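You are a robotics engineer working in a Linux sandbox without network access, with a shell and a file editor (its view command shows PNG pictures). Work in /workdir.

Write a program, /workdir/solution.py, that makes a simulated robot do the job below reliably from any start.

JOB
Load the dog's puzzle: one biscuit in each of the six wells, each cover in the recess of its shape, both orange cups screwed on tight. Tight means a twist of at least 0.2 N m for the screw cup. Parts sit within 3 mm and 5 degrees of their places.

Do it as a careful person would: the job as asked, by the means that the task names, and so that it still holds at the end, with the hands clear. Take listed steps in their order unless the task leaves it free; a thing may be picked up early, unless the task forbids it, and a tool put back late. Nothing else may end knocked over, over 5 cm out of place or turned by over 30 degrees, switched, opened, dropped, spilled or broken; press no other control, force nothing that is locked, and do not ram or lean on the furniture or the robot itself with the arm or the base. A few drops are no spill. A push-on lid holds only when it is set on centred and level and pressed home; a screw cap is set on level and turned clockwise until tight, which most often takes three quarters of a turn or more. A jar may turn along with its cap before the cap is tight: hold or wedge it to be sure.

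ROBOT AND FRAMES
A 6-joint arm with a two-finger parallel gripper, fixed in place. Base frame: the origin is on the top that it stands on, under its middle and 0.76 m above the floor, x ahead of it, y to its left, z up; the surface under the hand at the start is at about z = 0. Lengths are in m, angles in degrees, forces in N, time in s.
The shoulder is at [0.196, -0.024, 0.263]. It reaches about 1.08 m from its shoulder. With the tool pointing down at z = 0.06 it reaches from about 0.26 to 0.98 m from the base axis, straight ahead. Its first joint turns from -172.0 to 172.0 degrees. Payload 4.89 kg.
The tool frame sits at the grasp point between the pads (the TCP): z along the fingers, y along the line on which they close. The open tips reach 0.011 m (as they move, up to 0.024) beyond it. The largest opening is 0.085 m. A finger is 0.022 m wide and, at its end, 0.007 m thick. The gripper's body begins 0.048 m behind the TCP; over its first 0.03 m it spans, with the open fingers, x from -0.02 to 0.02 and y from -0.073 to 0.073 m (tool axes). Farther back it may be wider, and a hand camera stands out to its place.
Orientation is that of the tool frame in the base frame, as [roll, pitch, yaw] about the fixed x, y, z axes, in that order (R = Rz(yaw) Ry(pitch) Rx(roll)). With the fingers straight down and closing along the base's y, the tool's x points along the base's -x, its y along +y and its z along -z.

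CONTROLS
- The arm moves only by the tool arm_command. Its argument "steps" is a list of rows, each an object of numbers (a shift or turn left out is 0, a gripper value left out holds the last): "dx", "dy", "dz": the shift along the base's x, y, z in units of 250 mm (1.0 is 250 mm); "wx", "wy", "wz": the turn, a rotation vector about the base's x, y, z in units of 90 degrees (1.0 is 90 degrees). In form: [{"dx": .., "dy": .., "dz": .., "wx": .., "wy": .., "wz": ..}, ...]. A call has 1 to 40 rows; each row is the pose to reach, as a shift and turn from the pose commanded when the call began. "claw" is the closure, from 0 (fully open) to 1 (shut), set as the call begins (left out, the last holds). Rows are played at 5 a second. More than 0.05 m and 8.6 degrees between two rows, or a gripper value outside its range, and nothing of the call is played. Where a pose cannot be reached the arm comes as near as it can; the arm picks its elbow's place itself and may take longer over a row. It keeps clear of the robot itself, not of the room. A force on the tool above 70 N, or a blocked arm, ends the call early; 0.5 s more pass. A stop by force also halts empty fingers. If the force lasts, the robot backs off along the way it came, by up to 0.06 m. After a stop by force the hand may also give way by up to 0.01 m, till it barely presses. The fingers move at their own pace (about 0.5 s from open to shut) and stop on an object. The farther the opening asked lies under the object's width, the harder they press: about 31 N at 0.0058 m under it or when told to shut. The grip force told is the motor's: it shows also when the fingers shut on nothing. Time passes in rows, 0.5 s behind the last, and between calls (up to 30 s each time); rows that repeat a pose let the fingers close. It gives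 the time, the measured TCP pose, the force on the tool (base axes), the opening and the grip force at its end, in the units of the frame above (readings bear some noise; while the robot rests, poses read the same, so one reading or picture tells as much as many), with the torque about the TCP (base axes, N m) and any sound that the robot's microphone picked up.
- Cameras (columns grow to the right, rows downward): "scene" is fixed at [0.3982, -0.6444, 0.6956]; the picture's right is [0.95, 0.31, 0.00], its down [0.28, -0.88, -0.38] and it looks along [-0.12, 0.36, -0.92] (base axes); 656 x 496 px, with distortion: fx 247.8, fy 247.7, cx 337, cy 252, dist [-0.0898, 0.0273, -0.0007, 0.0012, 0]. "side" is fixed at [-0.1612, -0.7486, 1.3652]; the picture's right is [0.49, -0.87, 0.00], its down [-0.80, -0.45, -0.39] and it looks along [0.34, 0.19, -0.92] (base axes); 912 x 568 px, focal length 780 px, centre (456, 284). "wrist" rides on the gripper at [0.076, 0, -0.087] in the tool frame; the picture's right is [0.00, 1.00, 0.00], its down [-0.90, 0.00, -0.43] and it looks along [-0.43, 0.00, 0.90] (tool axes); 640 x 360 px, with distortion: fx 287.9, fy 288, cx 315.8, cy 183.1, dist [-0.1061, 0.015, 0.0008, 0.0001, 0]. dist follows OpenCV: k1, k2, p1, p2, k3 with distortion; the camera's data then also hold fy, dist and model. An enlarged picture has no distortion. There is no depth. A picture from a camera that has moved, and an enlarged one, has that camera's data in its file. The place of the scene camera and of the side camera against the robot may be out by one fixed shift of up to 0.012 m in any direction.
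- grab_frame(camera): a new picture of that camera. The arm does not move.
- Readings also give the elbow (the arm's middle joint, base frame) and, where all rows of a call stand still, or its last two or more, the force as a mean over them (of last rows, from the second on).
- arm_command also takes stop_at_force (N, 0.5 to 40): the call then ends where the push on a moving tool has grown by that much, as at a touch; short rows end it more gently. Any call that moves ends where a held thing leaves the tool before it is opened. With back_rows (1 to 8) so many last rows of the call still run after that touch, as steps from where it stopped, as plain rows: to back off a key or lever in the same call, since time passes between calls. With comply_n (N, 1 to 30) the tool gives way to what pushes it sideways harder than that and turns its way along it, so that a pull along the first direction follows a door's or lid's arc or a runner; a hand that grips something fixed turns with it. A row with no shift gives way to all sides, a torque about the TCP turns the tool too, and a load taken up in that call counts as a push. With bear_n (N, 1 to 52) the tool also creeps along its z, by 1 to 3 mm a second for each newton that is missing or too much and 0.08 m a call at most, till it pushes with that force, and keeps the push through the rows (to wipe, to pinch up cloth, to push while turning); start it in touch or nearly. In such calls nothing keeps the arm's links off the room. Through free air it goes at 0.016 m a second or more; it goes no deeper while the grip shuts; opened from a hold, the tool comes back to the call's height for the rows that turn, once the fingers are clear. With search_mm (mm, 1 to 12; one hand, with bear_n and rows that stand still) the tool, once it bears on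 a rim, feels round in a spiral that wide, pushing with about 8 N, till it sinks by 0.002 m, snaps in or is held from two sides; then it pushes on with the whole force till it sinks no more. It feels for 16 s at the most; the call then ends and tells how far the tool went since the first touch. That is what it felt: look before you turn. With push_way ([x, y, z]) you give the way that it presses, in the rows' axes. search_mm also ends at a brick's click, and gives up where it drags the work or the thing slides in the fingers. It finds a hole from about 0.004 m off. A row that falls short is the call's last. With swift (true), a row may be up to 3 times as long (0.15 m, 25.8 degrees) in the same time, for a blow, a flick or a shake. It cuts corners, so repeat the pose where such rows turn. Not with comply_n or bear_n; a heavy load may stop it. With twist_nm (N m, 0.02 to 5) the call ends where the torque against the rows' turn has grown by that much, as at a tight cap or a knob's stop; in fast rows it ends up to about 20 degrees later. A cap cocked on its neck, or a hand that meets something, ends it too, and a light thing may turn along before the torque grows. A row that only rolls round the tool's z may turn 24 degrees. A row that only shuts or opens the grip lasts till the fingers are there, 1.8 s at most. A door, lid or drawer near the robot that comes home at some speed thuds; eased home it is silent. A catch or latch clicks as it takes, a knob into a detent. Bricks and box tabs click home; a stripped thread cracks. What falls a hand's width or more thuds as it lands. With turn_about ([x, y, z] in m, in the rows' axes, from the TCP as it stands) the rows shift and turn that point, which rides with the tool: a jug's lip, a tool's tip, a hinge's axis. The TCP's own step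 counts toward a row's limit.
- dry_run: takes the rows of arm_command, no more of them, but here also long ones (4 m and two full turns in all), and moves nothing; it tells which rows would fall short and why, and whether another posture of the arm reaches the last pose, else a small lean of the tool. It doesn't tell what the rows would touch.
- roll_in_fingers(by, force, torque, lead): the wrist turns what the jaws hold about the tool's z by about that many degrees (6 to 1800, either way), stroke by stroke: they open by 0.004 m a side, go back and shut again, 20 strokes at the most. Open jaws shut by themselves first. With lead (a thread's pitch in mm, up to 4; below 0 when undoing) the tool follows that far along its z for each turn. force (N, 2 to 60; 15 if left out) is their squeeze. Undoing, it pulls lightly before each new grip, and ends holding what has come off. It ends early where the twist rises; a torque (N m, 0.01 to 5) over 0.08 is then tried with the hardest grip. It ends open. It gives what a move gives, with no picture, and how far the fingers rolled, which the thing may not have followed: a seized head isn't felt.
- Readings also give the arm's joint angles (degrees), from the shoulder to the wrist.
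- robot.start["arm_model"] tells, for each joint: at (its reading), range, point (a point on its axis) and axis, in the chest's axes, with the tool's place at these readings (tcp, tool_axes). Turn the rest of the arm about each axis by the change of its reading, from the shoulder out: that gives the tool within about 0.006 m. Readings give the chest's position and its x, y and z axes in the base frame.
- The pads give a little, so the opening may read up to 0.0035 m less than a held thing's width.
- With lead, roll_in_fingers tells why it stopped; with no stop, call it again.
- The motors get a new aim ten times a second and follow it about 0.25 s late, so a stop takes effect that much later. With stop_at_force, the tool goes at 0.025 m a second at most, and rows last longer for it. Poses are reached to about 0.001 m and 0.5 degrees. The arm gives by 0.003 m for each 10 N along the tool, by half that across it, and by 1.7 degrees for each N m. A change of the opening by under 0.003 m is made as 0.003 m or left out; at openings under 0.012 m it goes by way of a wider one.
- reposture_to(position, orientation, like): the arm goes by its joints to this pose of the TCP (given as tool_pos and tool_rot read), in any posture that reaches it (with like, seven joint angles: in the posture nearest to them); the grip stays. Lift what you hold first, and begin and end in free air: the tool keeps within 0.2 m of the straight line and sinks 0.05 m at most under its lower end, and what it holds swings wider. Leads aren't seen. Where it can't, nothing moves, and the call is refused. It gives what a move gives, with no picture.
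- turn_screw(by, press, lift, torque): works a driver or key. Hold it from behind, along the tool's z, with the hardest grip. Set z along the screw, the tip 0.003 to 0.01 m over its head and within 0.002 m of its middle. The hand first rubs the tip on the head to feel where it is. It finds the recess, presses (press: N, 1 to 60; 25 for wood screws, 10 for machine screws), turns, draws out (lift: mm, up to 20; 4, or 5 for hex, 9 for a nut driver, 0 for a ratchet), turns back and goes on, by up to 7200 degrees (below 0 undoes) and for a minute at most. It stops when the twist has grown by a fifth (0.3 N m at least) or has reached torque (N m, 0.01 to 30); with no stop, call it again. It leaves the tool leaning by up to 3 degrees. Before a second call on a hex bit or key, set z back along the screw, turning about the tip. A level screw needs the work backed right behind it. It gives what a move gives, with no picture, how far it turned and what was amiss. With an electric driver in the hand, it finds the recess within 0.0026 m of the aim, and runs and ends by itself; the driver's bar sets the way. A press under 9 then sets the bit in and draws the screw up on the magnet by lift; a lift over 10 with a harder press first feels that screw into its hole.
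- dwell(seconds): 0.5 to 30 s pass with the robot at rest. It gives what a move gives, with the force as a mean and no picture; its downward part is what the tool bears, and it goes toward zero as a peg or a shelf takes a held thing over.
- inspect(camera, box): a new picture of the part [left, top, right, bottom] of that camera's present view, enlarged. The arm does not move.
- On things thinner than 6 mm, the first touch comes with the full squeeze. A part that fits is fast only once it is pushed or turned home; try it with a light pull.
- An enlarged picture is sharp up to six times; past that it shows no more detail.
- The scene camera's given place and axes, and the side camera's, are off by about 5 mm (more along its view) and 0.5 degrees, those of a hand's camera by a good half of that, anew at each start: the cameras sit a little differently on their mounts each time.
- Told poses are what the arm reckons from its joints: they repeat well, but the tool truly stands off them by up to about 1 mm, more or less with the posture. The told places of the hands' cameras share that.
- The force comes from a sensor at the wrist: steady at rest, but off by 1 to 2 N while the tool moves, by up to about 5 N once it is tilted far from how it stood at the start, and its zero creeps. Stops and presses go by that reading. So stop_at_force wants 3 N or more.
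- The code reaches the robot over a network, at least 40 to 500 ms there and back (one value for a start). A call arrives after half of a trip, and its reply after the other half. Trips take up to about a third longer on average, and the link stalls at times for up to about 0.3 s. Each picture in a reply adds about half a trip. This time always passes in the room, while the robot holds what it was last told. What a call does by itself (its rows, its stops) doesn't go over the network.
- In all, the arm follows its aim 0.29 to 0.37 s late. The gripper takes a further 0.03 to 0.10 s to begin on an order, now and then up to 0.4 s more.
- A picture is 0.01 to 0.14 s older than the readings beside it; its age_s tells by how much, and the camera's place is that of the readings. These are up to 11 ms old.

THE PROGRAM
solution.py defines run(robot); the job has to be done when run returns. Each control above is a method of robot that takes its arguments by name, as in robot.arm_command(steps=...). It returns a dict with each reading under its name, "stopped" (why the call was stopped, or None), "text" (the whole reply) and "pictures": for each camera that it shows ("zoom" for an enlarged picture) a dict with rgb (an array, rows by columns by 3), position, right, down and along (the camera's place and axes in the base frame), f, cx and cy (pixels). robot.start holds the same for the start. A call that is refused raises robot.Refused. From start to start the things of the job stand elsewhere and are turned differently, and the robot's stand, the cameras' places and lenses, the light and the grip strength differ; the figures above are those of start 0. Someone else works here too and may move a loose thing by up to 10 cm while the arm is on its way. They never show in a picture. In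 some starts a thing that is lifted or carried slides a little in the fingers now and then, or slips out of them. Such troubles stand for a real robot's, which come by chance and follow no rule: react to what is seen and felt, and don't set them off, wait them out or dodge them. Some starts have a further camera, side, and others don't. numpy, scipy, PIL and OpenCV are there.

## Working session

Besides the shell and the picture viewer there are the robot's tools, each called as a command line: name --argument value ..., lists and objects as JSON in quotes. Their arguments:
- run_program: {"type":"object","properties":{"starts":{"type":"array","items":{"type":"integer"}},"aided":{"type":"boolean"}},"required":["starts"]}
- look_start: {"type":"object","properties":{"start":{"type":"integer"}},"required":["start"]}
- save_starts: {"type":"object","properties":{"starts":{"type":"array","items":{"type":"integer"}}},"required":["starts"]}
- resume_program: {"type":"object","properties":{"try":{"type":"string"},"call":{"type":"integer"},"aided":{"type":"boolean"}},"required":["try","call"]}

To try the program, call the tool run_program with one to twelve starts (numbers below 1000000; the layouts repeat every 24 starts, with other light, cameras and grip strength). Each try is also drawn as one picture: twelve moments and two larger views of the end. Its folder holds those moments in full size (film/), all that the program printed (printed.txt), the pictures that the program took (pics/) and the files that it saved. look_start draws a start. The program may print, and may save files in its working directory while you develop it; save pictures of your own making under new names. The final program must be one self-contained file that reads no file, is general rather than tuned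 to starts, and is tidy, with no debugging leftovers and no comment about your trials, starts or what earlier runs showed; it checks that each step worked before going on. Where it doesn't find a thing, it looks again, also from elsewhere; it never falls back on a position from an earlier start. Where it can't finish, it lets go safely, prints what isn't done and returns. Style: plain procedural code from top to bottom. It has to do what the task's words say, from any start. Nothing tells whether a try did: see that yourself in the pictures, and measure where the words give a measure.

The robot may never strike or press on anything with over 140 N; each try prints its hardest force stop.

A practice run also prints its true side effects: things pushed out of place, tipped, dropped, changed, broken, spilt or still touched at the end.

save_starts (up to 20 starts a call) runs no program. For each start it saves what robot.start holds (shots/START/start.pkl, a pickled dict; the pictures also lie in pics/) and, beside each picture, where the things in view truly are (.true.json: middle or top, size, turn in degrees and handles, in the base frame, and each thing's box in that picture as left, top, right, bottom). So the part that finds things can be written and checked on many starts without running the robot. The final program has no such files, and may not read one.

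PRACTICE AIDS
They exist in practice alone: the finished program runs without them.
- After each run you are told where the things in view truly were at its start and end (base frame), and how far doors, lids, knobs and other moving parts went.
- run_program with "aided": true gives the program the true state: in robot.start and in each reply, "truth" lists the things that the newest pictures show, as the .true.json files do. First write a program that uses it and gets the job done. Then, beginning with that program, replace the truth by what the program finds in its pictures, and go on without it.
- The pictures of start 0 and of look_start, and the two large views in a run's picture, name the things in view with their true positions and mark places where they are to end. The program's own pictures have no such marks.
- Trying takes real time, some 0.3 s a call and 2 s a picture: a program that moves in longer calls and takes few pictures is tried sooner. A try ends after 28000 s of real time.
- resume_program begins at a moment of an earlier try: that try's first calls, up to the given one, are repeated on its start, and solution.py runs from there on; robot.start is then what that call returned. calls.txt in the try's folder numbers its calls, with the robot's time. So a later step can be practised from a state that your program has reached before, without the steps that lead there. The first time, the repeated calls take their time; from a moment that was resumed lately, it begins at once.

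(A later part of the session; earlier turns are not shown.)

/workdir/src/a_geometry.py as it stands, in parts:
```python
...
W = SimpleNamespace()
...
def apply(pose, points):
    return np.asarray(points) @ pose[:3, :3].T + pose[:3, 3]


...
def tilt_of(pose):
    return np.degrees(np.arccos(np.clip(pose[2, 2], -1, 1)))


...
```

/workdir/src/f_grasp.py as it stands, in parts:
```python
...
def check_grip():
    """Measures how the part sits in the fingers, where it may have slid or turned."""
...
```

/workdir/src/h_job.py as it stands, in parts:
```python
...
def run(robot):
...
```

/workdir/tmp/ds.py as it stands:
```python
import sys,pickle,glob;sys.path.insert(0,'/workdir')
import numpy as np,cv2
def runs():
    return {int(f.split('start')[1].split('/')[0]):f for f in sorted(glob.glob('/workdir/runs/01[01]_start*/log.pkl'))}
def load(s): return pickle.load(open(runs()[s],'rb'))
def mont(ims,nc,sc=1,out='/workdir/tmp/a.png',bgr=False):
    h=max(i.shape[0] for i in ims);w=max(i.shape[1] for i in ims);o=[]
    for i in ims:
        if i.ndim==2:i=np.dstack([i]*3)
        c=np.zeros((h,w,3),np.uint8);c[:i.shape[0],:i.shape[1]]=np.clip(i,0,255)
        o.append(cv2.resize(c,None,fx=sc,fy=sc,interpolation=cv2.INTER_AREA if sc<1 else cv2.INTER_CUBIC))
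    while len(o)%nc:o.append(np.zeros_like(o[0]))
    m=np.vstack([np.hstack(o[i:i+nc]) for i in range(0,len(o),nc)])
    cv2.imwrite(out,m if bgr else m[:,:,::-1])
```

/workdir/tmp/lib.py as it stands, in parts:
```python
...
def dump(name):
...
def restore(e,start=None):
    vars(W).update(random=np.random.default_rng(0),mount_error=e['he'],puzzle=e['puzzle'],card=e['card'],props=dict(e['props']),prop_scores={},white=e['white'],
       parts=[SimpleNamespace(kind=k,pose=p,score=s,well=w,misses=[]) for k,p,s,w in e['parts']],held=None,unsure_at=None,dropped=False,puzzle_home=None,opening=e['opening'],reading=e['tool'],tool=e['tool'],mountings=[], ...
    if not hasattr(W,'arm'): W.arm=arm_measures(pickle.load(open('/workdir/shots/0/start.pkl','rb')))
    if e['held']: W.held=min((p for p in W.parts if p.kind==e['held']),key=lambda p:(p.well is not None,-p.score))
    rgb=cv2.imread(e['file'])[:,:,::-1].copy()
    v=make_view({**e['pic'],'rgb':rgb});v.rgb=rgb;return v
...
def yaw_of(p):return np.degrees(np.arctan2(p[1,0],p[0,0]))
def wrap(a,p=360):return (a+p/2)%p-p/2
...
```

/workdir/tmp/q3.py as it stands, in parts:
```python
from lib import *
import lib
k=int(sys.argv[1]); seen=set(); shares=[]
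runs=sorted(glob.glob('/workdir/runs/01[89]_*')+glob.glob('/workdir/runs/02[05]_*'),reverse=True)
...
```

```bash
cd /workdir; for d in runs/029_*; do echo "== $d $(grep END $d/log.txt) nudges $(grep -B1 -E '^ +bear' $d/log.txt | grep -c feel_to)"; grep -E 'FAILED|PRESS|REFUSED|search_mm|felt round' $d/log.txt | cut -c1-200;  grep '!!' $d/log.txt | grep -v roll_in | cut -c1-260; done
```

```text
== runs/029_start154  END robot 932.2 real 1543 cpu 64 calls 443 pics 106 nudges 1
  !! #319 arm_command tool_pos: [0.5525, -0.343, 0.0715] mean force: [1.57, 0.74, 7.44] moment: [-0.04, -0.01, 0.09] opening: 0.0173 grasp_force: 18.3 the tool went since the first touch: [0.0013, -0.0004, -0.0063]
  !! #327 arm_command tool_pos: [0.5539, -0.3505, 0.07] mean force: [1.4, -0.59, 7.39] moment: [-0.07, -0.01, 0.09] opening: 0.0173 grasp_force: 18.6 the tool went since the first touch: [0.0023, -0.0067, -0.003]
  !! #335 arm_command tool_pos: [0.5486, -0.3423, 0.0651] mean force: [0.09, -0.85, 7.32] moment: [0.14, 0.05, 0.04] opening: 0.0173 grasp_force: 17.7 the tool went since the first touch: [-0.0021, 0.0003, -0.0034] stopped in row 3: it sank and bears again, or
== runs/029_start155  END robot 773.2 real 1165 cpu 57 calls 366 pics 87 nudges 0
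  !! #201 arm_command tool_pos: [0.483, 0.1229, 0.0684] mean force: [-1.16, 1.37, 3.44] moment: [-0.2, 0.01, -0.02] opening: 0.0172 grasp_force: 12.0 the tool went since the first touch: [0.0005, -0.0001, -0.005] stopped in row 3: it sank and bears again, or i
  !! #230 arm_command tool_pos: [0.6103, 0.2497, 0.0631] mean force: [-0.66, 1.56, 6.84] moment: [-0.13, 0.09, 0.02] opening: 0.0172 grasp_force: 11.5 the tool went since the first touch: [-0.0005, 0.0006, -0.0028] stopped in row 3: it sank and bears again, or
  !! #281 arm_command tool_pos: [0.6723, 0.1829, 0.0641] mean force: [0.41, 1.93, 5.76] moment: [-0.28, -0.02, -0.02] opening: 0.0172 grasp_force: 12.0 the tool went since the first touch: [0.0008, -0.001, -0.0045] stopped in row 3: it sank and bears again, or
== runs/029_start156  END robot 932.5 real 1519 cpu 84 calls 488 pics 121 nudges 2
   FAILED take the biscuit is no longer where it was
   FAILED take the biscuit is no longer where it was
   FAILED line_up the round slipped out of the fingers
  !! #288 arm_command tool_pos: [0.3824, -0.299, 0.064] mean force: [0.77, 0.05, 7.31] moment: [0.08, 0.23, -0.25] opening: 0.0173 grasp_force: 14.5 the tool went since the first touch: [0.0, 0.0034, -0.004]
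  !! #314 arm_command tool_pos: [0.5587, -0.3037, 0.0676] mean force: [1.31, 0.21, 7.14] moment: [0.1, 0.2, -0.01] opening: 0.0173 grasp_force: 14.3 the tool went since the first touch: [0.0008, 0.0006, -0.0067] stopped in row 3: it sank and bears again, or is
   !! #335 arm_command tool_pos: [0.7079, -0.4195, 0.104] moment: [0.03, 0.18, 0.0] opening: 0.0122 grasp_force: 0.0 stopped in row 5: the held thing left the tool; the commanded pose is now the measured one
== runs/029_start157  END robot 798.0 real 1159 cpu 64 calls 419 pics 100 nudges 1
  !! #292 arm_command tool_pos: [0.5197, -0.5356, 0.065] mean force: [0.54, 1.83, 7.42] moment: [0.03, 0.17, 0.04] opening: 0.0172 grasp_force: 20.2 the tool went since the first touch: [-0.0018, 0.0011, -0.0006] stopped in row 3: it sank and bears again, or i
== runs/029_start158  END robot 854.7 real 1278 cpu 64 calls 445 pics 107 nudges 2
== runs/029_start159  END robot 884.2 real 1436 cpu 61 calls 394 pics 95 nudges 0
  !! #254 arm_command tool_pos: [0.7737, 0.0001, 0.0662] mean force: [-2.73, 0.91, 4.76] moment: [-0.04, -0.17, 0.0] opening: 0.0173 grasp_force: 16.2 the tool went since the first touch: [-0.0002, -0.0004, -0.0055] stopped in row 3: it sank and bears again, o
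  !! #280 arm_command tool_pos: [0.596, 0.0887, 0.0695] mean force: [-1.94, 0.89, 7.64] moment: [-0.06, -0.08, 0.0] opening: 0.0173 grasp_force: 16.0 the tool went since the first touch: [-0.0001, 0.0012, -0.0005] stopped in row 3: it sank and bears again, or 
  !! #306 arm_command tool_pos: [0.698, -0.0525, 0.0671] mean force: [-2.43, 0.04, 5.29] moment: [-0.02, -0.13, 0.01] opening: 0.0173 grasp_force: 17.2 the tool went since the first touch: [-0.0008, -0.0003, -0.0054] stopped in row 3: it sank and bears again, 
  !! #332 arm_command tool_pos: [0.6458, 0.0211, 0.0675] mean force: [-1.93, -0.32, 6.92] moment: [0.03, 0.09, -0.05] opening: 0.058 grasp_force: 14.1 the tool went since the first touch: [-0.0027, 0.0037, -0.0035]
== runs/029_start160  END robot 788.7 real 1237 cpu 70 calls 436 pics 103 nudges 1
   FAILED take the fingers missed the biscuit
== runs/029_start161  END robot 738.3 real 1109 cpu 56 calls 378 pics 90 nudges 1
  !! #240 arm_command tool_pos: [0.5886, -0.0799, 0.0668] mean force: [-1.44, 0.56, 5.23] moment: [0.03, -0.01, -0.02] opening: 0.0173 grasp_force: 20.2 the tool went since the first touch: [-0.0001, 0.0001, -0.0055] stopped in row 3: it sank and bears again, 
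  !! #266 arm_command tool_pos: [0.5174, -0.2638, 0.0651] mean force: [-0.72, -0.04, 7.26] moment: [-0.06, -0.12, -0.03] opening: 0.0173 grasp_force: 20.2 the tool went since the first touch: [0.0003, 0.0007, -0.0057] stopped in row 3: it sank and bears again,
  !! #292 arm_command tool_pos: [0.6479, -0.1448, 0.0682] mean force: [-0.66, 0.63, 4.87] moment: [-0.11, -0.02, -0.01] opening: 0.0173 grasp_force: 19.9 the tool went since the first touch: [-0.0001, 0.0003, -0.0055] stopped in row 3: it sank and bears again,
== runs/029_start162  END robot 886.7 real 1371 cpu 75 calls 451 pics 119 nudges 0
   FAILED line_up the biscuit slipped out of the fingers
   FAILED line_up the biscuit slipped out of the fingers
   !! #51 arm_command tool_pos: [0.5404, -0.0776, 0.0919] moment: [-0.03, -0.02, -0.01] opening: 0.0365 grasp_force: 0.0 stopped in row 15: the held thing left the tool; the commanded pose is now the measured one
   !! #166 arm_command tool_pos: [0.4052, -0.1374, 0.0939] moment: [-0.08, -0.06, 0.01] opening: 0.0365 grasp_force: 0.0 stopped in row 19: the held thing left the tool; the commanded pose is now the measured one
  !! #332 arm_command tool_pos: [0.5849, 0.0252, 0.0676] mean force: [-1.95, -0.53, 6.77] moment: [0.06, 0.0, 0.04] opening: 0.0173 grasp_force: 23.7 the tool went since the first touch: [-0.0017, -0.0007, -0.006] stopped in row 3: it sank and bears again, or 
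  !! #358 arm_command tool_pos: [0.7075, 0.1496, 0.0668] mean force: [-0.19, -0.6, 7.93] moment: [0.06, 0.07, 0.05] opening: 0.0173 grasp_force: 24.7 the tool went since the first touch: [-0.0009, -0.001, -0.0004] stopped in row 3: it sank and bears again, or 
== runs/029_start163  END robot 872.9 real 1260 cpu 59 calls 430 pics 101 nudges 0
  !! #423 arm_command tool_pos: [0.2423, 0.2592, 0.2627] moment: [0.11, 0.17, -0.04] opening: 0.0347 grasp_force: 0.1 out of reach, approached as far as the arm can: row 1 (row 1: the arm would meet the robot's body; short by 0.015 m and 0.0 degrees)
== runs/029_start164  END robot 683.7 real 1050 cpu 57 calls 360 pics 85 nudges 0
  !! #228 arm_command tool_pos: [0.6093, -0.3055, 0.0656] mean force: [-0.93, 2.11, 6.14] moment: [0.04, -0.05, 0.01] opening: 0.0173 grasp_force: 14.3 the tool went since the first touch: [-0.0001, 0.0, -0.0055] stopped in row 3: it sank and bears again, or i
  !! #279 arm_command tool_pos: [0.608, -0.3907, 0.0639] mean force: [-0.88, -0.38, 8.33] moment: [0.04, -0.07, -0.05] opening: 0.0173 grasp_force: 14.7 the tool went since the first touch: [-0.0003, 0.0022, -0.0035] stopped in row 3: it sank and bears again, 
== runs/029_start165  END robot 846.8 real 1320 cpu 76 calls 450 pics 108 nudges 0
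  !! #260 arm_command tool_pos: [0.4273, -0.2617, 0.0681] mean force: [-0.12, 0.85, 7.12] moment: [-0.06, 0.05, -0.01] opening: 0.0173 grasp_force: 23.4 the tool went since the first touch: [0.0009, 0.0, -0.0048] stopped in row 3: it sank and bears again, or i
  !! #290 arm_command tool_pos: [0.6061, -0.2604, 0.0724] mean force: [-2.66, 1.17, 6.99] moment: [-0.12, -0.02, 0.0] opening: 0.0173 grasp_force: 23.1 the tool went since the first touch: [-0.0016, 0.0001, -0.0062] stopped in row 3: it sank and bears again, o
  !! #344 arm_command tool_pos: [0.6073, -0.3507, 0.0654] mean force: [-0.69, 1.08, 7.28] moment: [-0.01, -0.01, -0.01] opening: 0.0173 grasp_force: 23.1 the tool went since the first touch: [0.0009, 0.0007, -0.0002] stopped in row 3: it sank and bears again, 
```

```bash
cd /workdir; awk '/fit_cover hexagon/,/top_over hexagon/' runs/029_start154/log.txt | grep -vE 'note_parts|survey|search hex' | cut -c1-200 | tail -64
```

```text
 [546s #296] fit_cover hexagon
  [546s #296] take hexagon
    look_at True [-27.3   0.8   0.1 -14.8   2.7 169.9]
    refine hexagon (<874.9 -246.2 10.0 y120.7 t0.1>,0.8333)
    refine hexagon (<874.9 -246.2 10.0 y120.7 t0.0>,0.8333)
    refine hexagon (<874.9 -246.2 10.0 y120.7 t0.0>,0.8333)
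   measure_part True
   approach (knob,<874.9 -246.2 47.4 y-14.3 t0.0>) [-25.9   0.8   0.   -0.    0.  168.4]
    refine hexagon (<874.9 -246.3 9.2 y120.7 t0.2>,0.8992)
    refine hexagon (<875.0 -246.2 10.0 y120.7 t0.0>,0.8992)
    refine hexagon (<875.3 -246.4 10.0 y120.6 t0.0>,0.7966)
   measure_part True
   approach (knob,<875.0 -246.2 47.4 y-14.3 t0.0>) [-25.9   0.8   0.   -0.    0.  168.4]
   feel_to False goal <875.0 -246.2 47.4 y-14.3 t0.0> at <875.0 -246.2 47.4 y-14.3 t0.0> F [0.0, -0.2, -0.1]
   set_opening 0.0120 -> 0.0173 18.2N
  [569s #308] line_up fn
    refine hexagon (<-0.5 -0.5 37.4 y-135.5 t0.0>,0.3095)
    refine hexagon (<-0.9 0.0 37.4 y-122.2 t13.9>,0.6316)
    refine hexagon (<-0.6 0.0 40.6 y-130.6 t7.8>,0.5238)
    refine hexagon (<-1.0 0.0 45.6 y-131.3 t0.8>,0.619)
    refine hexagon (<-1.1 0.0 45.7 y-131.2 t2.2>,0.6429)
   check_grip grip <-0.9 0.0 37.4 y-122.2 t13.9> 0.0173 TRUE hexagon cover d[-3.6  0.3 -6. ] tilt 0 yaw -3.0 est <557.1 -341.9 67.9 y107.9 t14.1>
    refine puzzle (<469.6 -300.4 0.5 y0.8 t0.0>,0.7647)
    refine puzzle (<469.6 -300.2 -0.0 y0.8 t0.0>,0.76)
    refine hexagon (<-0.7 -0.4 37.4 y-122.4 t13.9>,0.6154)
    refine hexagon (<0.0 0.0 37.4 y-130.7 t12.2>,0.5641)
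    refine hexagon (<-0.8 0.0 41.3 y-130.6 t7.5>,0.5476)
    refine hexagon (<-0.8 0.0 40.8 y-130.6 t8.1>,0.5476)
    refine hexagon (<-0.7 0.0 40.3 y-130.5 t8.9>,0.575)
   check_grip grip <-0.7 -0.4 37.4 y-122.4 t13.9> 0.0173 TRUE hexagon cover d[-1.5 -1.7 -7.3] tilt 14 yaw 9.0 est <558.5 -343.2 67.8 y120.7 t0.4>
    refine puzzle (<469.7 -299.8 -0.0 y0.7 t0.0>,0.7551)
    refine puzzle (<469.6 -299.7 -0.5 y0.7 t0.0>,0.7551)
   -> line_up <550.0 -342.4 63.0 y-2.3 t13.9>
  feel_to True goal <550.0 -342.4 63.0 y-2.3 t13.9> at <551.4 -343.0 78.7 y-2.2 t13.8> F [0.4, -0.4, 0.1]
  !! #319 arm_command tool_pos: [0.5525, -0.343, 0.0715] mean force: [1.57, 0.74, 7.44] moment: [-0.04, -0.01, 0.09] opening: 0.0173 grasp_force: 18.3 the tool went since the first touch: [0.0013, -0.
  [602s #320] line_up fn
    refine hexagon (<-1.3 -0.6 37.4 y-121.7 t13.9>,0.6316)
    refine hexagon (<-0.7 -0.4 37.4 y-126.1 t12.0>,0.641)
    refine hexagon (<-0.7 -0.4 41.2 y-128.7 t5.4>,0.6429)
    refine hexagon (<-1.2 -0.4 41.7 y-129.4 t5.5>,0.6429)
    refine hexagon (<-0.9 -0.4 36.3 y-121.6 t14.3>,0.6053)
   check_grip grip <-1.3 -0.6 37.4 y-121.7 t13.9> 0.0173 TRUE hexagon cover d[-0.2 -1.3 -0.3] tilt 7 yaw 11.0 est <557.2 -342.7 67.8 y120.0 t0.5>
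    refine puzzle (<469.7 -299.8 -0.5 y0.7 t0.0>,0.7551)
    refine puzzle (<469.7 -299.8 -0.6 y0.7 t0.0>,0.7551)
   -> line_up <550.7 -342.6 63.1 y-1.6 t13.9>
  feel_to True goal <550.7 -342.6 63.1 y-1.6 t13.9> at <551.1 -343.6 74.7 y-1.8 t14.1> F [0.7, -1.1, -0.3]
  !! #327 arm_command tool_pos: [0.5539, -0.3505, 0.07] mean force: [1.4, -0.59, 7.39] moment: [-0.07, -0.01, 0.09] opening: 0.0173 grasp_force: 18.6 the tool went since the first touch: [0.0023, -0.0
  [627s #328] line_up fn
    refine hexagon (<-0.5 0.5 37.4 y-125.4 t13.9>,0.675)
    refine hexagon (<0.8 -0.6 37.4 y-122.4 t10.3>,0.675)
    refine hexagon (<2.6 -0.6 30.9 y-122.6 t17.0>,0.6154)
    refine hexagon (<2.7 -0.6 30.4 y-123.1 t17.6>,0.6154)
    refine hexagon (<2.6 -0.6 30.8 y-122.7 t17.1>,0.6053)
   check_grip grip <-0.5 0.5 37.4 y-125.4 t13.9> 0.0173 TRUE hexagon cover d[ 1.2 -0.6  2.6] tilt 5 yaw 4.0 est <558.9 -344.6 67.9 y124.3 t1.2>
    refine puzzle (<470.0 -299.7 -0.6 y0.8 t0.0>,0.7551)
    refine puzzle (<470.0 -299.7 -0.4 y0.8 t0.0>,0.7551)
   -> line_up <550.2 -341.4 63.0 y-5.2 t13.9>
  feel_to True goal <550.2 -341.4 63.0 y-5.2 t13.9> at <550.5 -342.3 68.8 y-4.9 t13.8> F [0.2, -0.9, -0.1]
  !! #335 arm_command tool_pos: [0.5486, -0.3423, 0.0651] mean force: [0.09, -0.85, 7.32] moment: [0.14, 0.05, 0.04] opening: 0.0173 grasp_force: 17.7 the tool went since the first touch: [-0.0021, 0.
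  set_opening 0.0360 -> 0.036 0.1N
   feel_to True goal <558.6 -343.5 77.8 y0.8 t0.0> at <558.0 -343.3 83.6 y0.7 t0.2> F [0.6, 0.1, 1.1]
  top_over hexagon -0.2
```

```bash
cd /workdir; grep -B16 -A3 'FAILED take' runs/029_start156/log.txt runs/029_start160/log.txt -h | cut -c1-230
```

```text
    look_at True [-90.6   0.3   0.1  -0.9 -15.  -93.5]
    note_parts bis(80,-351 0.75) bis(-9,-317 0.64) bis(83,-465 0.55) cup(771,-299 0.81) hex(876,-298 0.80) cup(713,-477 0.79) pen(673,-298 0.77) rou(773,-402 0.77) squ(874,-402 0.74) bis(183,-455 0.53)
    -> survey True
    search biscuit (v61) (<79.8 -350.2 9.3 y135.9 t4.5>,0.7867)
    refine biscuit (<80.6 -349.7 10.3 y136.3 t1.5>,0.8235)
    search biscuit (v61) (<80.7 -350.0 10.0 y136.0 t0.0>,0.7916)
    refine biscuit (<80.7 -350.0 10.0 y136.2 t0.0>,0.8235)
    refine biscuit (<80.7 -350.0 10.0 y136.2 t0.0>,0.8235)
   measure_part True
   approach (corners,<83.6 -348.7 36.6 y-155.8 t16.0>) [ -99.1    0.3    0.    -9.   -13.3 -124.4]
    search biscuit (v61,v64) (<80.4 -350.2 10.5 y136.1 t1.6>,0.4566)
    refine biscuit (<80.6 -349.8 10.3 y136.3 t1.3>,0.4516)
    search biscuit (v61,v64) (<80.7 -350.1 10.0 y136.0 t0.0>,0.4591)
    refine biscuit (<80.7 -350.0 10.0 y136.2 t0.0>,0.4516)
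    refine biscuit (<81.0 -350.0 10.0 y135.9 t0.0>,0.01471)
   measure_part False
   FAILED take the biscuit is no longer where it was
 [134s #65] load_biscuit pentagon
  [134s #65] take biscuit
   [134s #65] survey [  80.7 -350.    10. ] 0.2
--
    refine biscuit (<184.7 -470.2 7.1 y1.5 t43.9>,0.7206)
   measure_part True
   look_at True [-92.2   0.5   0.1 -14.4   4.4 -46.5]
    search biscuit (v151,v154) (<184.8 -470.4 7.0 y1.6 t45.3>,0.3307)
    refine biscuit (<184.8 -470.2 7.7 y1.6 t44.3>,0.5726)
    search biscuit (v151,v154) (<183.3 -461.3 0.0 y6.7 t0.0>,0.1857)
    refine biscuit (<183.2 -461.1 0.0 y5.3 t0.0>,0.3952)
    refine biscuit (<184.5 -470.4 7.7 y1.2 t44.3>,0.3382)
   measure_part False
   approach (ends,<181.5 -456.8 35.1 y92.8 t13.7>) [-94.    0.4   0.   12.9   4.4  -6.6]
    search biscuit (v151,v154,v157) (<184.9 -470.4 7.1 y1.6 t44.5>,0.2604)
    refine biscuit (<184.6 -470.2 8.6 y1.5 t44.4>,0.5333)
    search biscuit (v151,v154,v157) (<183.2 -461.3 0.0 y6.7 t0.0>,0.1887)
    refine biscuit (<183.2 -461.1 0.0 y5.3 t0.0>,0.4167)
    refine biscuit (<184.5 -470.4 8.6 y1.2 t44.4>,0.3676)
   measure_part False
   FAILED take the biscuit is no longer where it was
 [282s #158] load_biscuit near neck
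  [282s #158] take biscuit
   [282s #158] survey [ 184.7 -470.2    7.1] 0.2
--
    refine biscuit (<263.6 -281.9 9.5 y164.1 t0.3>,0.9032)
    search biscuit (v195,v198) (<263.6 -282.1 10.0 y163.9 t0.0>,0.7621)
    refine biscuit (<263.6 -282.1 10.0 y164.1 t0.0>,0.9032)
    refine biscuit (<263.4 -282.3 10.0 y164.1 t0.0>,0.8235)
   measure_part True
   approach (ends,<263.6 -282.1 37.6 y-105.9 t0.0>) [ -76.9    0.3    0.    -0.     0.  -150.9]
   feel_to False goal <263.6 -282.1 37.6 y-105.9 t0.0> at <263.6 -282.1 37.6 y-105.9 t0.0> F [0.2, 1.0, 0.1]
   set_opening 0.0375 -> 0.0371 0.0N
   set_opening 0.0411 -> 0.0413 0.0N
   set_opening 0.0353 -> 0.0351 0.0N
   set_opening 0.0391 -> 0.0394 0.1N
   set_opening 0.0330 -> 0.0331 0.0N
   set_opening 0.0371 -> 0.0371 0.1N
   set_opening 0.0308 -> 0.0312 0.1N
   set_opening 0.0352 -> 0.0351 0.1N
   set_opening 0.0530 -> 0.053 0.0N
   FAILED take the fingers missed the biscuit
 [356s #212] load_biscuit pentagon
  [356s #212] take biscuit
   [356s #212] survey [ 263.6 -282.1   10. ] 0.2
```

```bash
cd /workdir/tmp; python - <<'E'
from lib import *
ims=[]
def add(run,ns,model=None):
    D=dump(run)
    for e in D:
        if e['n'] in ns and 'file' in e:
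            v=restore(e); im=v.rgb.copy()
            print(run,e['n'],e['stack'][-1],[(t['name'][:6],t['centre'],t['tilt'],t['yaw']) for t in e['truth'] if np.linalg.norm(np.array(t['centre'])-e['tool'][:3,3])<.15 and 'board' not in t['name']][:3])
            im=cv2.resize(im,(640,360),interpolation=cv2.INTER_AREA); cv2.putText(im,f"{run[-3:]} {e['n']}",(5,25),0,0.8,(255,255,0),2); ims.append(im)
add('029_start154',range(308,333))
add('029_start156',(151,154,157))
add('029_start160',(198,215,216))
mont(ims[:15],3,0.75)
E
grep -A14 'FAILED take the fingers missed' ../runs/029_start160/log.txt | cut -c1-200
```

```text
029_start154 311 check_grip [('dog pu', [0.47, -0.3, 0.024], 0, 0.0), ('bone b', [0.557, -0.255, 0.015], 0, -175.0), ('bone b', [0.471, -0.345, 0.015], 0, 7.0)]
029_start154 312 check_puzzle [('dog pu', [0.47, -0.3, 0.024], 0, 0.0), ('bone b', [0.557, -0.255, 0.015], 0, -175.0), ('bone b', [0.471, -0.345, 0.015], 0, 7.0)]
029_start154 315 check_grip [('dog pu', [0.47, -0.3, 0.024], 0, 0.0), ('bone b', [0.557, -0.255, 0.015], 0, -175.0), ('bone b', [0.471, -0.345, 0.015], 0, 7.0)]
029_start154 316 check_puzzle [('dog pu', [0.47, -0.3, 0.024], 0, 0.0), ('bone b', [0.557, -0.255, 0.015], 0, -175.0), ('bone b', [0.471, -0.345, 0.015], 0, 7.0)]
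029_start154 323 check_grip [('dog pu', [0.47, -0.3, 0.024], 0, 0.0), ('bone b', [0.557, -0.255, 0.015], 0, -175.0), ('bone b', [0.471, -0.345, 0.015], 0, 7.0)]
029_start154 324 check_puzzle [('dog pu', [0.47, -0.3, 0.024], 0, 0.0), ('bone b', [0.557, -0.255, 0.015], 0, -175.0), ('bone b', [0.471, -0.345, 0.015], 0, 7.0)]
029_start154 331 check_grip [('dog pu', [0.47, -0.3, 0.024], 0, 0.0), ('bone b', [0.557, -0.255, 0.015], 0, -175.0), ('bone b', [0.471, -0.345, 0.015], 0, 7.0)]
029_start154 332 check_puzzle [('dog pu', [0.47, -0.3, 0.024], 0, 0.0), ('bone b', [0.557, -0.255, 0.015], 0, -175.0), ('bone b', [0.471, -0.345, 0.015], 0, 7.0)]
029_start156 151 take [('bone b', [0.294, -0.452, 0.013], 22, 109.0), ('bone b', [0.184, -0.458, 0.011], 38, 180.0)]
029_start156 154 take [('bone b', [0.294, -0.452, 0.013], 22, 109.0), ('bone b', [0.184, -0.458, 0.011], 38, 180.0)]
029_start156 157 take [('bone b', [0.294, -0.452, 0.013], 22, 109.0), ('bone b', [0.184, -0.458, 0.011], 38, 180.0)]
029_start160 198 take [('bone b', [0.264, -0.283, 0.016], 0, 164.0), ('bone b', [0.377, -0.305, 0.015], 0, 148.0)]
029_start160 215 survey [('bone b', [0.251, -0.351, 0.016], 0, 159.0), ('bone b', [0.377, -0.305, 0.015], 0, 148.0)]
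029_start160 216 take [('bone b', [0.251, -0.351, 0.016], 0, 159.0), ('bone b', [0.377, -0.305, 0.015], 0, 148.0)]
   FAILED take the fingers missed the biscuit
 [356s #212] load_biscuit pentagon
  [356s #212] take biscuit
   [356s #212] survey [ 263.6 -282.1   10. ] 0.2
    look_at True [-57.6   0.3   0.1  -0.9 -15.  -93.5]
    note_parts bis(251,-351 0.71) hex(874,-247 0.79) rou(774,-351 0.78) cup(682,-354 0.78) pen(674,-247 0.77) cup(718,-438 0.77) squ(874,-352 0.71)
    -> survey True
    search biscuit (v216) (<267.4 -287.5 6.0 y172.7 t21.5>,0.1062)
    refine biscuit (<267.2 -287.4 7.3 y173.9 t21.9>,0.1029)
    search biscuit (v216) (<267.9 -281.6 10.0 y-179.0 t0.0>,0.104)
    refine biscuit (<268.0 -281.9 10.0 y-179.9 t0.0>,0.05882)
    refine biscuit (<267.2 -287.4 7.3 y174.0 t21.9>,0.07353)
   measure_part False
   [358s #216] survey [ 250.8 -350.9   10. ] 0.2
    look_at True [-64.4   0.4   0.1  -0.8 -15.  -93.1]
```

View /workdir/tmp/a.png

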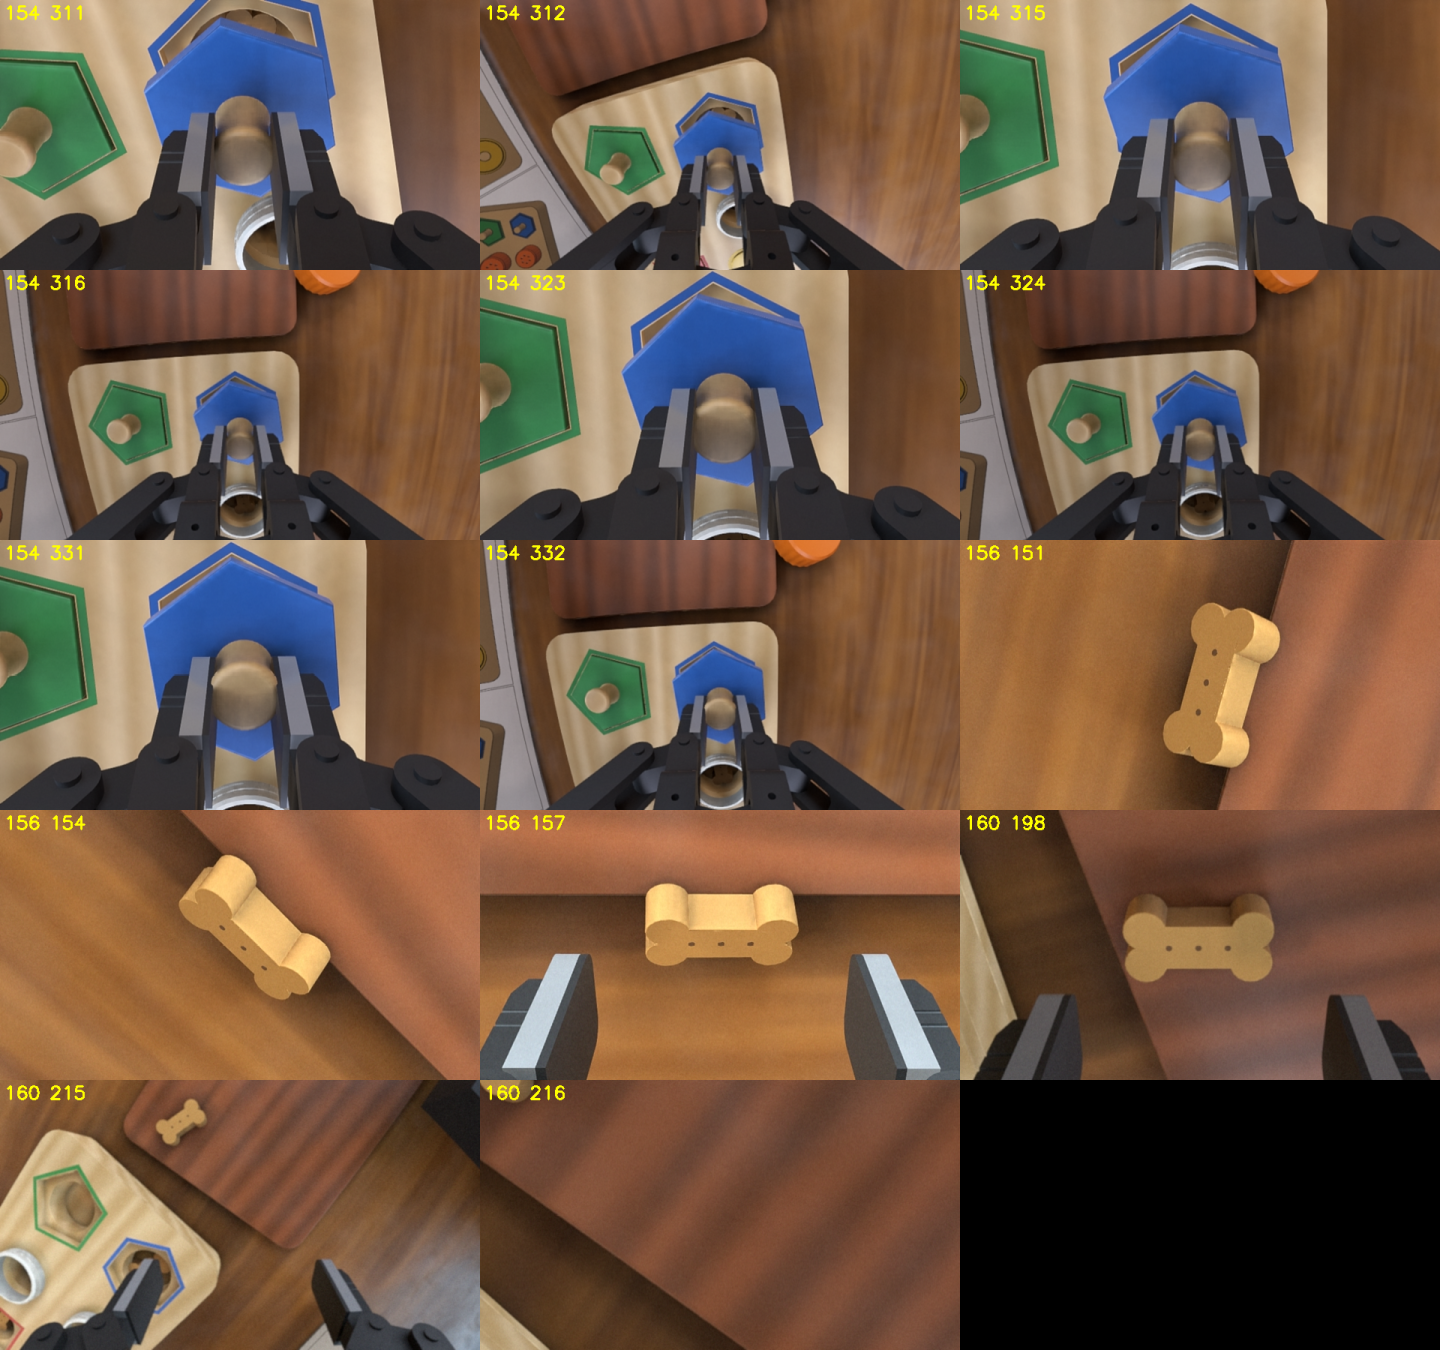

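```bash
cd /workdir/tmp; cat > g1.py <<'E'
from lib import *
NAME={'biscuit':'bone biscuit','cup':'screw cup'}
MID={"biscuit": .006, "cup": .0115}
out=[]
for d in sorted(glob.glob('/workdir/runs/0[12]*')):
    nm=os.path.basename(d)
    if nm<'015' or not os.path.exists(d+'/dump.pkl'): continue
    D=pickle.load(open(d+'/dump.pkl','rb')); prev=None
    for e in D:
        if e['stack'] and e['stack'][-1]=='check_grip' and e.get('truth'):
            k=e['held']; p=e['tool']@e['grip']; c=apply(p,[0,0,MID.get(k,.0155)])
            T=[t for t in e['truth'] if t['name']==NAME.get(k,k+' cover')]
            if not T: continue
            t=min(T,key=lambda t:np.linalg.norm(np.array(t['centre'])-c))
            dd=(np.array(t['centre'])-c)@e['tool'][:3,:3]*1e3
            if np.linalg.norm(dd)>30: continue
            per={'biscuit':180,'square':90,'pentagon':72,'hexagon':60}.get(k)
            dy=wrap(t['yaw']-yaw_of(p),per) if per else 0
            first=prev!='check'
            out.append((nm,e['n'],k,first,dd,t['tilt'],tilt_of(p),dy))
        if e['stack'] and e['stack'][-1]=='check_grip': prev='check'
        elif 'take' in e['stack']: prev=None
F=[o for o in out if o[3]]
print(len(F))
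for o in F:
    if np.linalg.norm(o[4])>3.6 or abs(o[5]-o[6])>(12 if o[2]=='biscuit' else 4) or abs(o[7])>5: print(o[0],o[1],o[2],'d tool',o[4].round(1),'tilt true',o[5],'prior',round(o[6]),'dyaw',round(o[7]))
pickle.dump(out,open('g1.pkl','wb'))
E
python g1.py
```

```text
748
015_start53 248 biscuit d tool [ 0.3 -0.2 -1.3] tilt true 27 prior 0 dyaw 0
015_start54 289 pentagon d tool [ 2.7  2.5 -1.2] tilt true 1 prior 0 dyaw 1
015_start60 317 pentagon d tool [2.  3.2 0. ] tilt true 0 prior 1 dyaw 0
016_start77 255 biscuit d tool [-1.1 -0.5 -1. ] tilt true 16 prior 0 dyaw 0
016_start77 305 pentagon d tool [-3.4 -1.5  0.4] tilt true 0 prior 1 dyaw 0
016_start99 309 hexagon d tool [ 0.6 -0.2  4. ] tilt true 1 prior 1 dyaw -3
017_start76 132 biscuit d tool [-1.   0.4  0.8] tilt true 179 prior 1 dyaw 0
017_start76 423 cup d tool [ 1.8  0.2 -4. ] tilt true 0 prior 0 dyaw 0
017_start82 234 square d tool [ 1.  -3.6  0.4] tilt true 0 prior 0 dyaw 0
017_start82 259 pentagon d tool [-0.6 -3.7  0.4] tilt true 0 prior 1 dyaw 0
017_start86 282 pentagon d tool [-2.8 -3.4 -0.1] tilt true 0 prior 0 dyaw 0
017_start98 241 pentagon d tool [ 4.1  0.8 -0.5] tilt true 1 prior 0 dyaw 0
018_start102 294 pentagon d tool [ 2.9 -2.6 -0.5] tilt true 1 prior 1 dyaw -1
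018_start103 526 pentagon d tool [ 0.2 -3.6 -0.5] tilt true 0 prior 1 dyaw 0
018_start104 345 pentagon d tool [-2.8  1.1  3.1] tilt true 1 prior 0 dyaw 1
018_start105 310 pentagon d tool [-3.9  0.5 -0.2] tilt true 0 prior 0 dyaw 0
018_start107 476 pentagon d tool [ 0.3 -4.4 -0.9] tilt true 1 prior 0 dyaw 1
018_start119 256 pentagon d tool [0.7 4.8 0.2] tilt true 0 prior 0 dyaw 0
018_start97 292 pentagon d tool [ 3.  -2.8  0.1] tilt true 0 prior 0 dyaw 0
019_start116 205 square d tool [-1.9 -0.1  7.4] tilt true 1 prior 1 dyaw -4
019_start116 259 pentagon d tool [-1.9 -3.7 -0.7] tilt true 0 prior 0 dyaw 0
019_start117 278 pentagon d tool [-2.6  3.9  0.8] tilt true 0 prior 1 dyaw 0
020_start121 255 pentagon d tool [ 1.4 -3.8  0.2] tilt true 0 prior 1 dyaw 0
025_start146 233 pentagon d tool [4.7 1.1 0.4] tilt true 0 prior 1 dyaw -1
025_start147 256 pentagon d tool [-3.3 -2.3  0.3] tilt true 0 prior 0 dyaw 0
025_start148 254 pentagon d tool [ 3.5 -1.  -0.7] tilt true 0 prior 0 dyaw 0
025_start151 248 pentagon d tool [-4.7  1.7  0.6] tilt true 0 prior 0 dyaw -1
025_start153 222 square d tool [-0.8  0.1  2.2] tilt true 0 prior 0 dyaw -5
025_start153 302 hexagon d tool [-0.4  3.8 -1.4] tilt true 1 prior 0 dyaw 0
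026_start151 247 pentagon d tool [-4.6  1.4  0.6] tilt true 0 prior 0 dyaw -1
029_start154 311 hexagon d tool [-0.7  1.1  6.4] tilt true 0 prior 0 dyaw -4
029_start156 310 pentagon d tool [-2.9  1.2  4. ] tilt true 0 prior 1 dyaw 1
029_start156 406 cup d tool [0.  0.3 4.5] tilt true 0 prior 0 dyaw 0
029_start158 272 pentagon d tool [-0.7 -4.   8.8] tilt true 1 prior 1 dyaw 2
029_start159 196 square d tool [ 3.3 -1.9  1.5] tilt true 1 prior 0 dyaw 0
029_start162 274 square d tool [-0.9 -0.1 -0.7] tilt true 1 prior 0 dyaw -8
029_start162 303 pentagon d tool [-2.3 -3.7  0.2] tilt true 0 prior 0 dyaw 1
029_start164 94 biscuit d tool [ 0.6 -0.6  3.6] tilt true 1 prior 0 dyaw 1
029_start165 282 pentagon d tool [-1.4 -2.3  6.2] tilt true 0 prior 1 dyaw 0
```

```bash
cd /workdir/tmp; cat > g2.py <<'E'
# benchmark of check_grip on covers/cups (first check after take only => prior is nominal), cached cases
from lib import *
NAME={'biscuit':'bone biscuit','cup':'screw cup'}; MID={"biscuit": .006, "cup": .0115}
cases=[]
for d in sorted(glob.glob('/workdir/runs/0[12]*')):
    nm=os.path.basename(d)
    if nm<'016' or nm.startswith('026') or not os.path.exists(d+'/dump.pkl'): continue
    D=dump(nm); prev=None
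    for e in D:
        if e['stack'] and e['stack'][-1]=='check_grip' and e.get('truth') and 'file' in e:
            k=e['held']; p=e['tool']@e['grip']; c=apply(p,[0,0,MID.get(k,.0155)])
            T=[t for t in e['truth'] if t['name']==NAME.get(k,k+' cover')]
            if not T: continue
            t=min(T,key=lambda t:np.linalg.norm(np.array(t['centre'])-c)); tc=np.array(t['centre'])
            if k=='pentagon': tc=tc-0.0033*np.array([-np.sin(np.radians(t['yaw'])),np.cos(np.radians(t['yaw'])),0])
            if np.linalg.norm(tc-c)>.03: continue
            # told-vs-true offset from the puzzle
            pz=[q for q in e['truth'] if q['name']=='dog puzzle']
            cases.append(dict(run=nm,e=e,kind=k,first=prev!='check',tc=tc,tilt=t['tilt'],yaw=t['yaw']))
        if e['stack'] and e['stack'][-1]=='check_grip': prev='check'
        elif 'take' in e['stack']: prev=None
for c in cases: c['e']['truth']=None
pickle.dump(cases,open('g2.pkl','wb')); print(len(cases))
E
python g2.py
cat > g3.py <<'E'
from lib import *
import multiprocessing as mp
MID={"biscuit": .006, "cup": .0115}
if len(sys.argv)>2: exec(open(sys.argv[2]).read(),globals())
cases=[c for c in pickle.load(open('g2.pkl','rb')) if (c['kind']=='biscuit')==(sys.argv[1]=='b') and (c['first'] or c['kind']!='biscuit')]
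def one(c):
    global snap_close
    v=restore(c['e']); W.held=SimpleNamespace(kind=c['kind']); snap_close=lambda *a:v
    W.tool=c['e']['tool']; v.hand=None
    prior=W.tool@W.grip; check_grip(); p=W.tool@W.grip; k=c['kind']
    per={'biscuit':180,'square':90,'pentagon':72,'hexagon':60}.get(k)
    err=lambda p:(*((c['tc']-apply(p,[0,0,MID.get(k,.0155)]))@W.tool[:3,:3]*1e3),c['tilt']-tilt_of(p),wrap(c['yaw']-yaw_of(p),per) if per else 0)
    return err(prior),err(p)
if __name__=='__main__':
    with mp.Pool(2) as P: R=np.array(P.map(one,cases,8))
    for c,(a,b) in zip(cases,R):
        if np.linalg.norm(b[:3])>3 or abs(b[3])>(8 if c['kind']=='biscuit' else 3.5) or abs(b[4])>3.5: print(c['run'],c['e']['n'],c['kind'],c['first'],'prior',a.round(1),'after',b.round(1),'true tilt',c['tilt'])
    for k in sorted({c['kind'] for c in cases}):
        m=np.array([c['kind']==k and c['first'] for c in cases]); print(k,m.sum(),'rms prior',np.sqrt((R[m,0]**2).mean(0)),'after',np.sqrt((R[m,1]**2).mean(0)),'med',np.median(R[m,1],0))
E
time python g3.py c
```

```text
665multiprocessing.pool.RemoteTraceback: 
"""
Traceback (most recent call last):
  File "/workdir/tmp/g3.py", line 10, in one
    prior=W.tool@W.grip; check_grip(); p=W.tool@W.grip; k=c['kind']
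                         ~~~~~~~~~~^^
  File "sol", line 1192, in check_grip
  File "sol", line 487, in snap_close
AttributeError: 'types.SimpleNamespace' object has no attribute 'lens'
"""

The above exception was the direct cause of the following exception:

Traceback (most recent call last):
  File "/workdir/tmp/g3.py", line 15, in <module>
    with mp.Pool(2) as P: R=np.array(P.map(one,cases,8))
                                     ~~~~~^^^^^^^^^^^^^
AttributeError: 'types.SimpleNamespace' object has no attribute 'lens'

real	0m0.737s
user	0m0.978s
sys	0m0.088s
```

```bash
cd /workdir/tmp; python - <<'E'
s=open('g3.py').read()
s=s.replace("if len(sys.argv)>2: exec(open(sys.argv[2]).read(),globals())","import lib\nif len(sys.argv)>2: exec(open(sys.argv[2]).read(),vars(lib))").replace("    global snap_close\n","").replace("snap_close=lambda","lib.snap_close=lambda").replace("check_grip();","lib.check_grip();")
open('g3.py','w').write(s)
E
export OMP_NUM_THREADS=1 OPENBLAS_NUM_THREADS=1; time python g3.py c
```

```text
019_start116 205 square True prior [-1.9 -0.1  7.4  0.3 -4. ] after [-6.4 -0.1  7.5 -1.2 -3.9] true tilt 1
019_start116 213 square False prior [-5.3  0.3  5.2 -0.4 -1.2] after [-2.7  0.4  4.9 -3.7 -2.2] true tilt 0
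019_start116 221 square False prior [-3.4  0.2  3.1  0.  -1.5] after [-2.9  0.3  2.9 -2.1 -2.2] true tilt 0
019_start116 390 cup True prior [ 0.3 -0.4  3.4  0.8  0. ] after [-0.8 -0.4  3.3 -3.2  0. ] true tilt 1
025_start153 222 square True prior [-0.8  0.1  2.2 -0.3 -5.4] after [-2.1 -0.   2.1 -7.4  0.9] true tilt 0
025_start153 226 square False prior [-2.5  0.1  1.6  8.   0.9] after [-2.6 -0.1  1.6  8.   1.1] true tilt 8
029_start154 311 hexagon True prior [-0.7  1.1  6.4  0.  -3.7] after [ -3.6   0.7   6.  -13.7   8.5] true tilt 0
029_start154 315 hexagon False prior [-3.   1.1  6.8 13.5  8.4] after [-3.1  1.6  6.8 13.6  8.3] true tilt 14
029_start154 323 hexagon False prior [-0.9  1.1  0.3  6.5 10.4] after [-0.3  1.3  0.3  6.5 11. ] true tilt 7
029_start154 331 hexagon False prior [ 2.7  1.6 -2.2  4.2  3.3] after [ 1.8  0.7 -2.2  3.8 -0.3] true tilt 5
029_start158 276 pentagon False prior [ 1.9 -1.  -1.7 -0.2 -0.3] after [ 1.8 -1.7 -1.7 -0.2 -0.3] true tilt 0
029_start159 328 cup True prior [-0.2 -0.7  2.4  0.   0. ] after [-2.  -1.   2.4  0.   0. ] true tilt 0
029_start162 328 round True prior [-1.8  0.2  1.6  1.   0. ] after [-2.6 -0.7  1.6  1.   0. ] true tilt 1
029_start165 286 pentagon False prior [ 1.9  0.2 -2.8 -0.7  0.1] after [ 2.   0.  -2.8 -0.7 -0.1] true tilt 0
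cup 106 rms prior [0.9  0.85 0.86 0.6  0.  ] after [0.81 0.92 0.65 0.69 0.  ] med [ 0.09 -0.19  0.16 -0.24  0.  ]
hexagon 52 rms prior [1.03 1.   1.19 0.5  1.  ] after [1.05 0.84 1.01 1.96 1.33] med [-0.03 -0.21 -0.13 -0.32  0.09]
pentagon 54 rms prior [0.8  0.75 1.7  0.5  0.51] after [0.87 0.82 0.63 0.51 0.53] med [ 0.22 -0.32 -0.04  0.    0.01]
round 50 rms prior [0.84 0.78 0.59 0.43 0.  ] after [0.92 0.88 0.59 0.43 0.  ] med [-0.14 -0.21  0.2   0.    0.  ]
square 52 rms prior [1.04 1.06 1.29 0.51 1.58] after [1.27 0.86 1.26 1.15 0.72] med [ 0.3  -0.15 -0.06 -0.35  0.  ]
real	0m28.592s
user	0m55.245s
sys	0m0.204s
```

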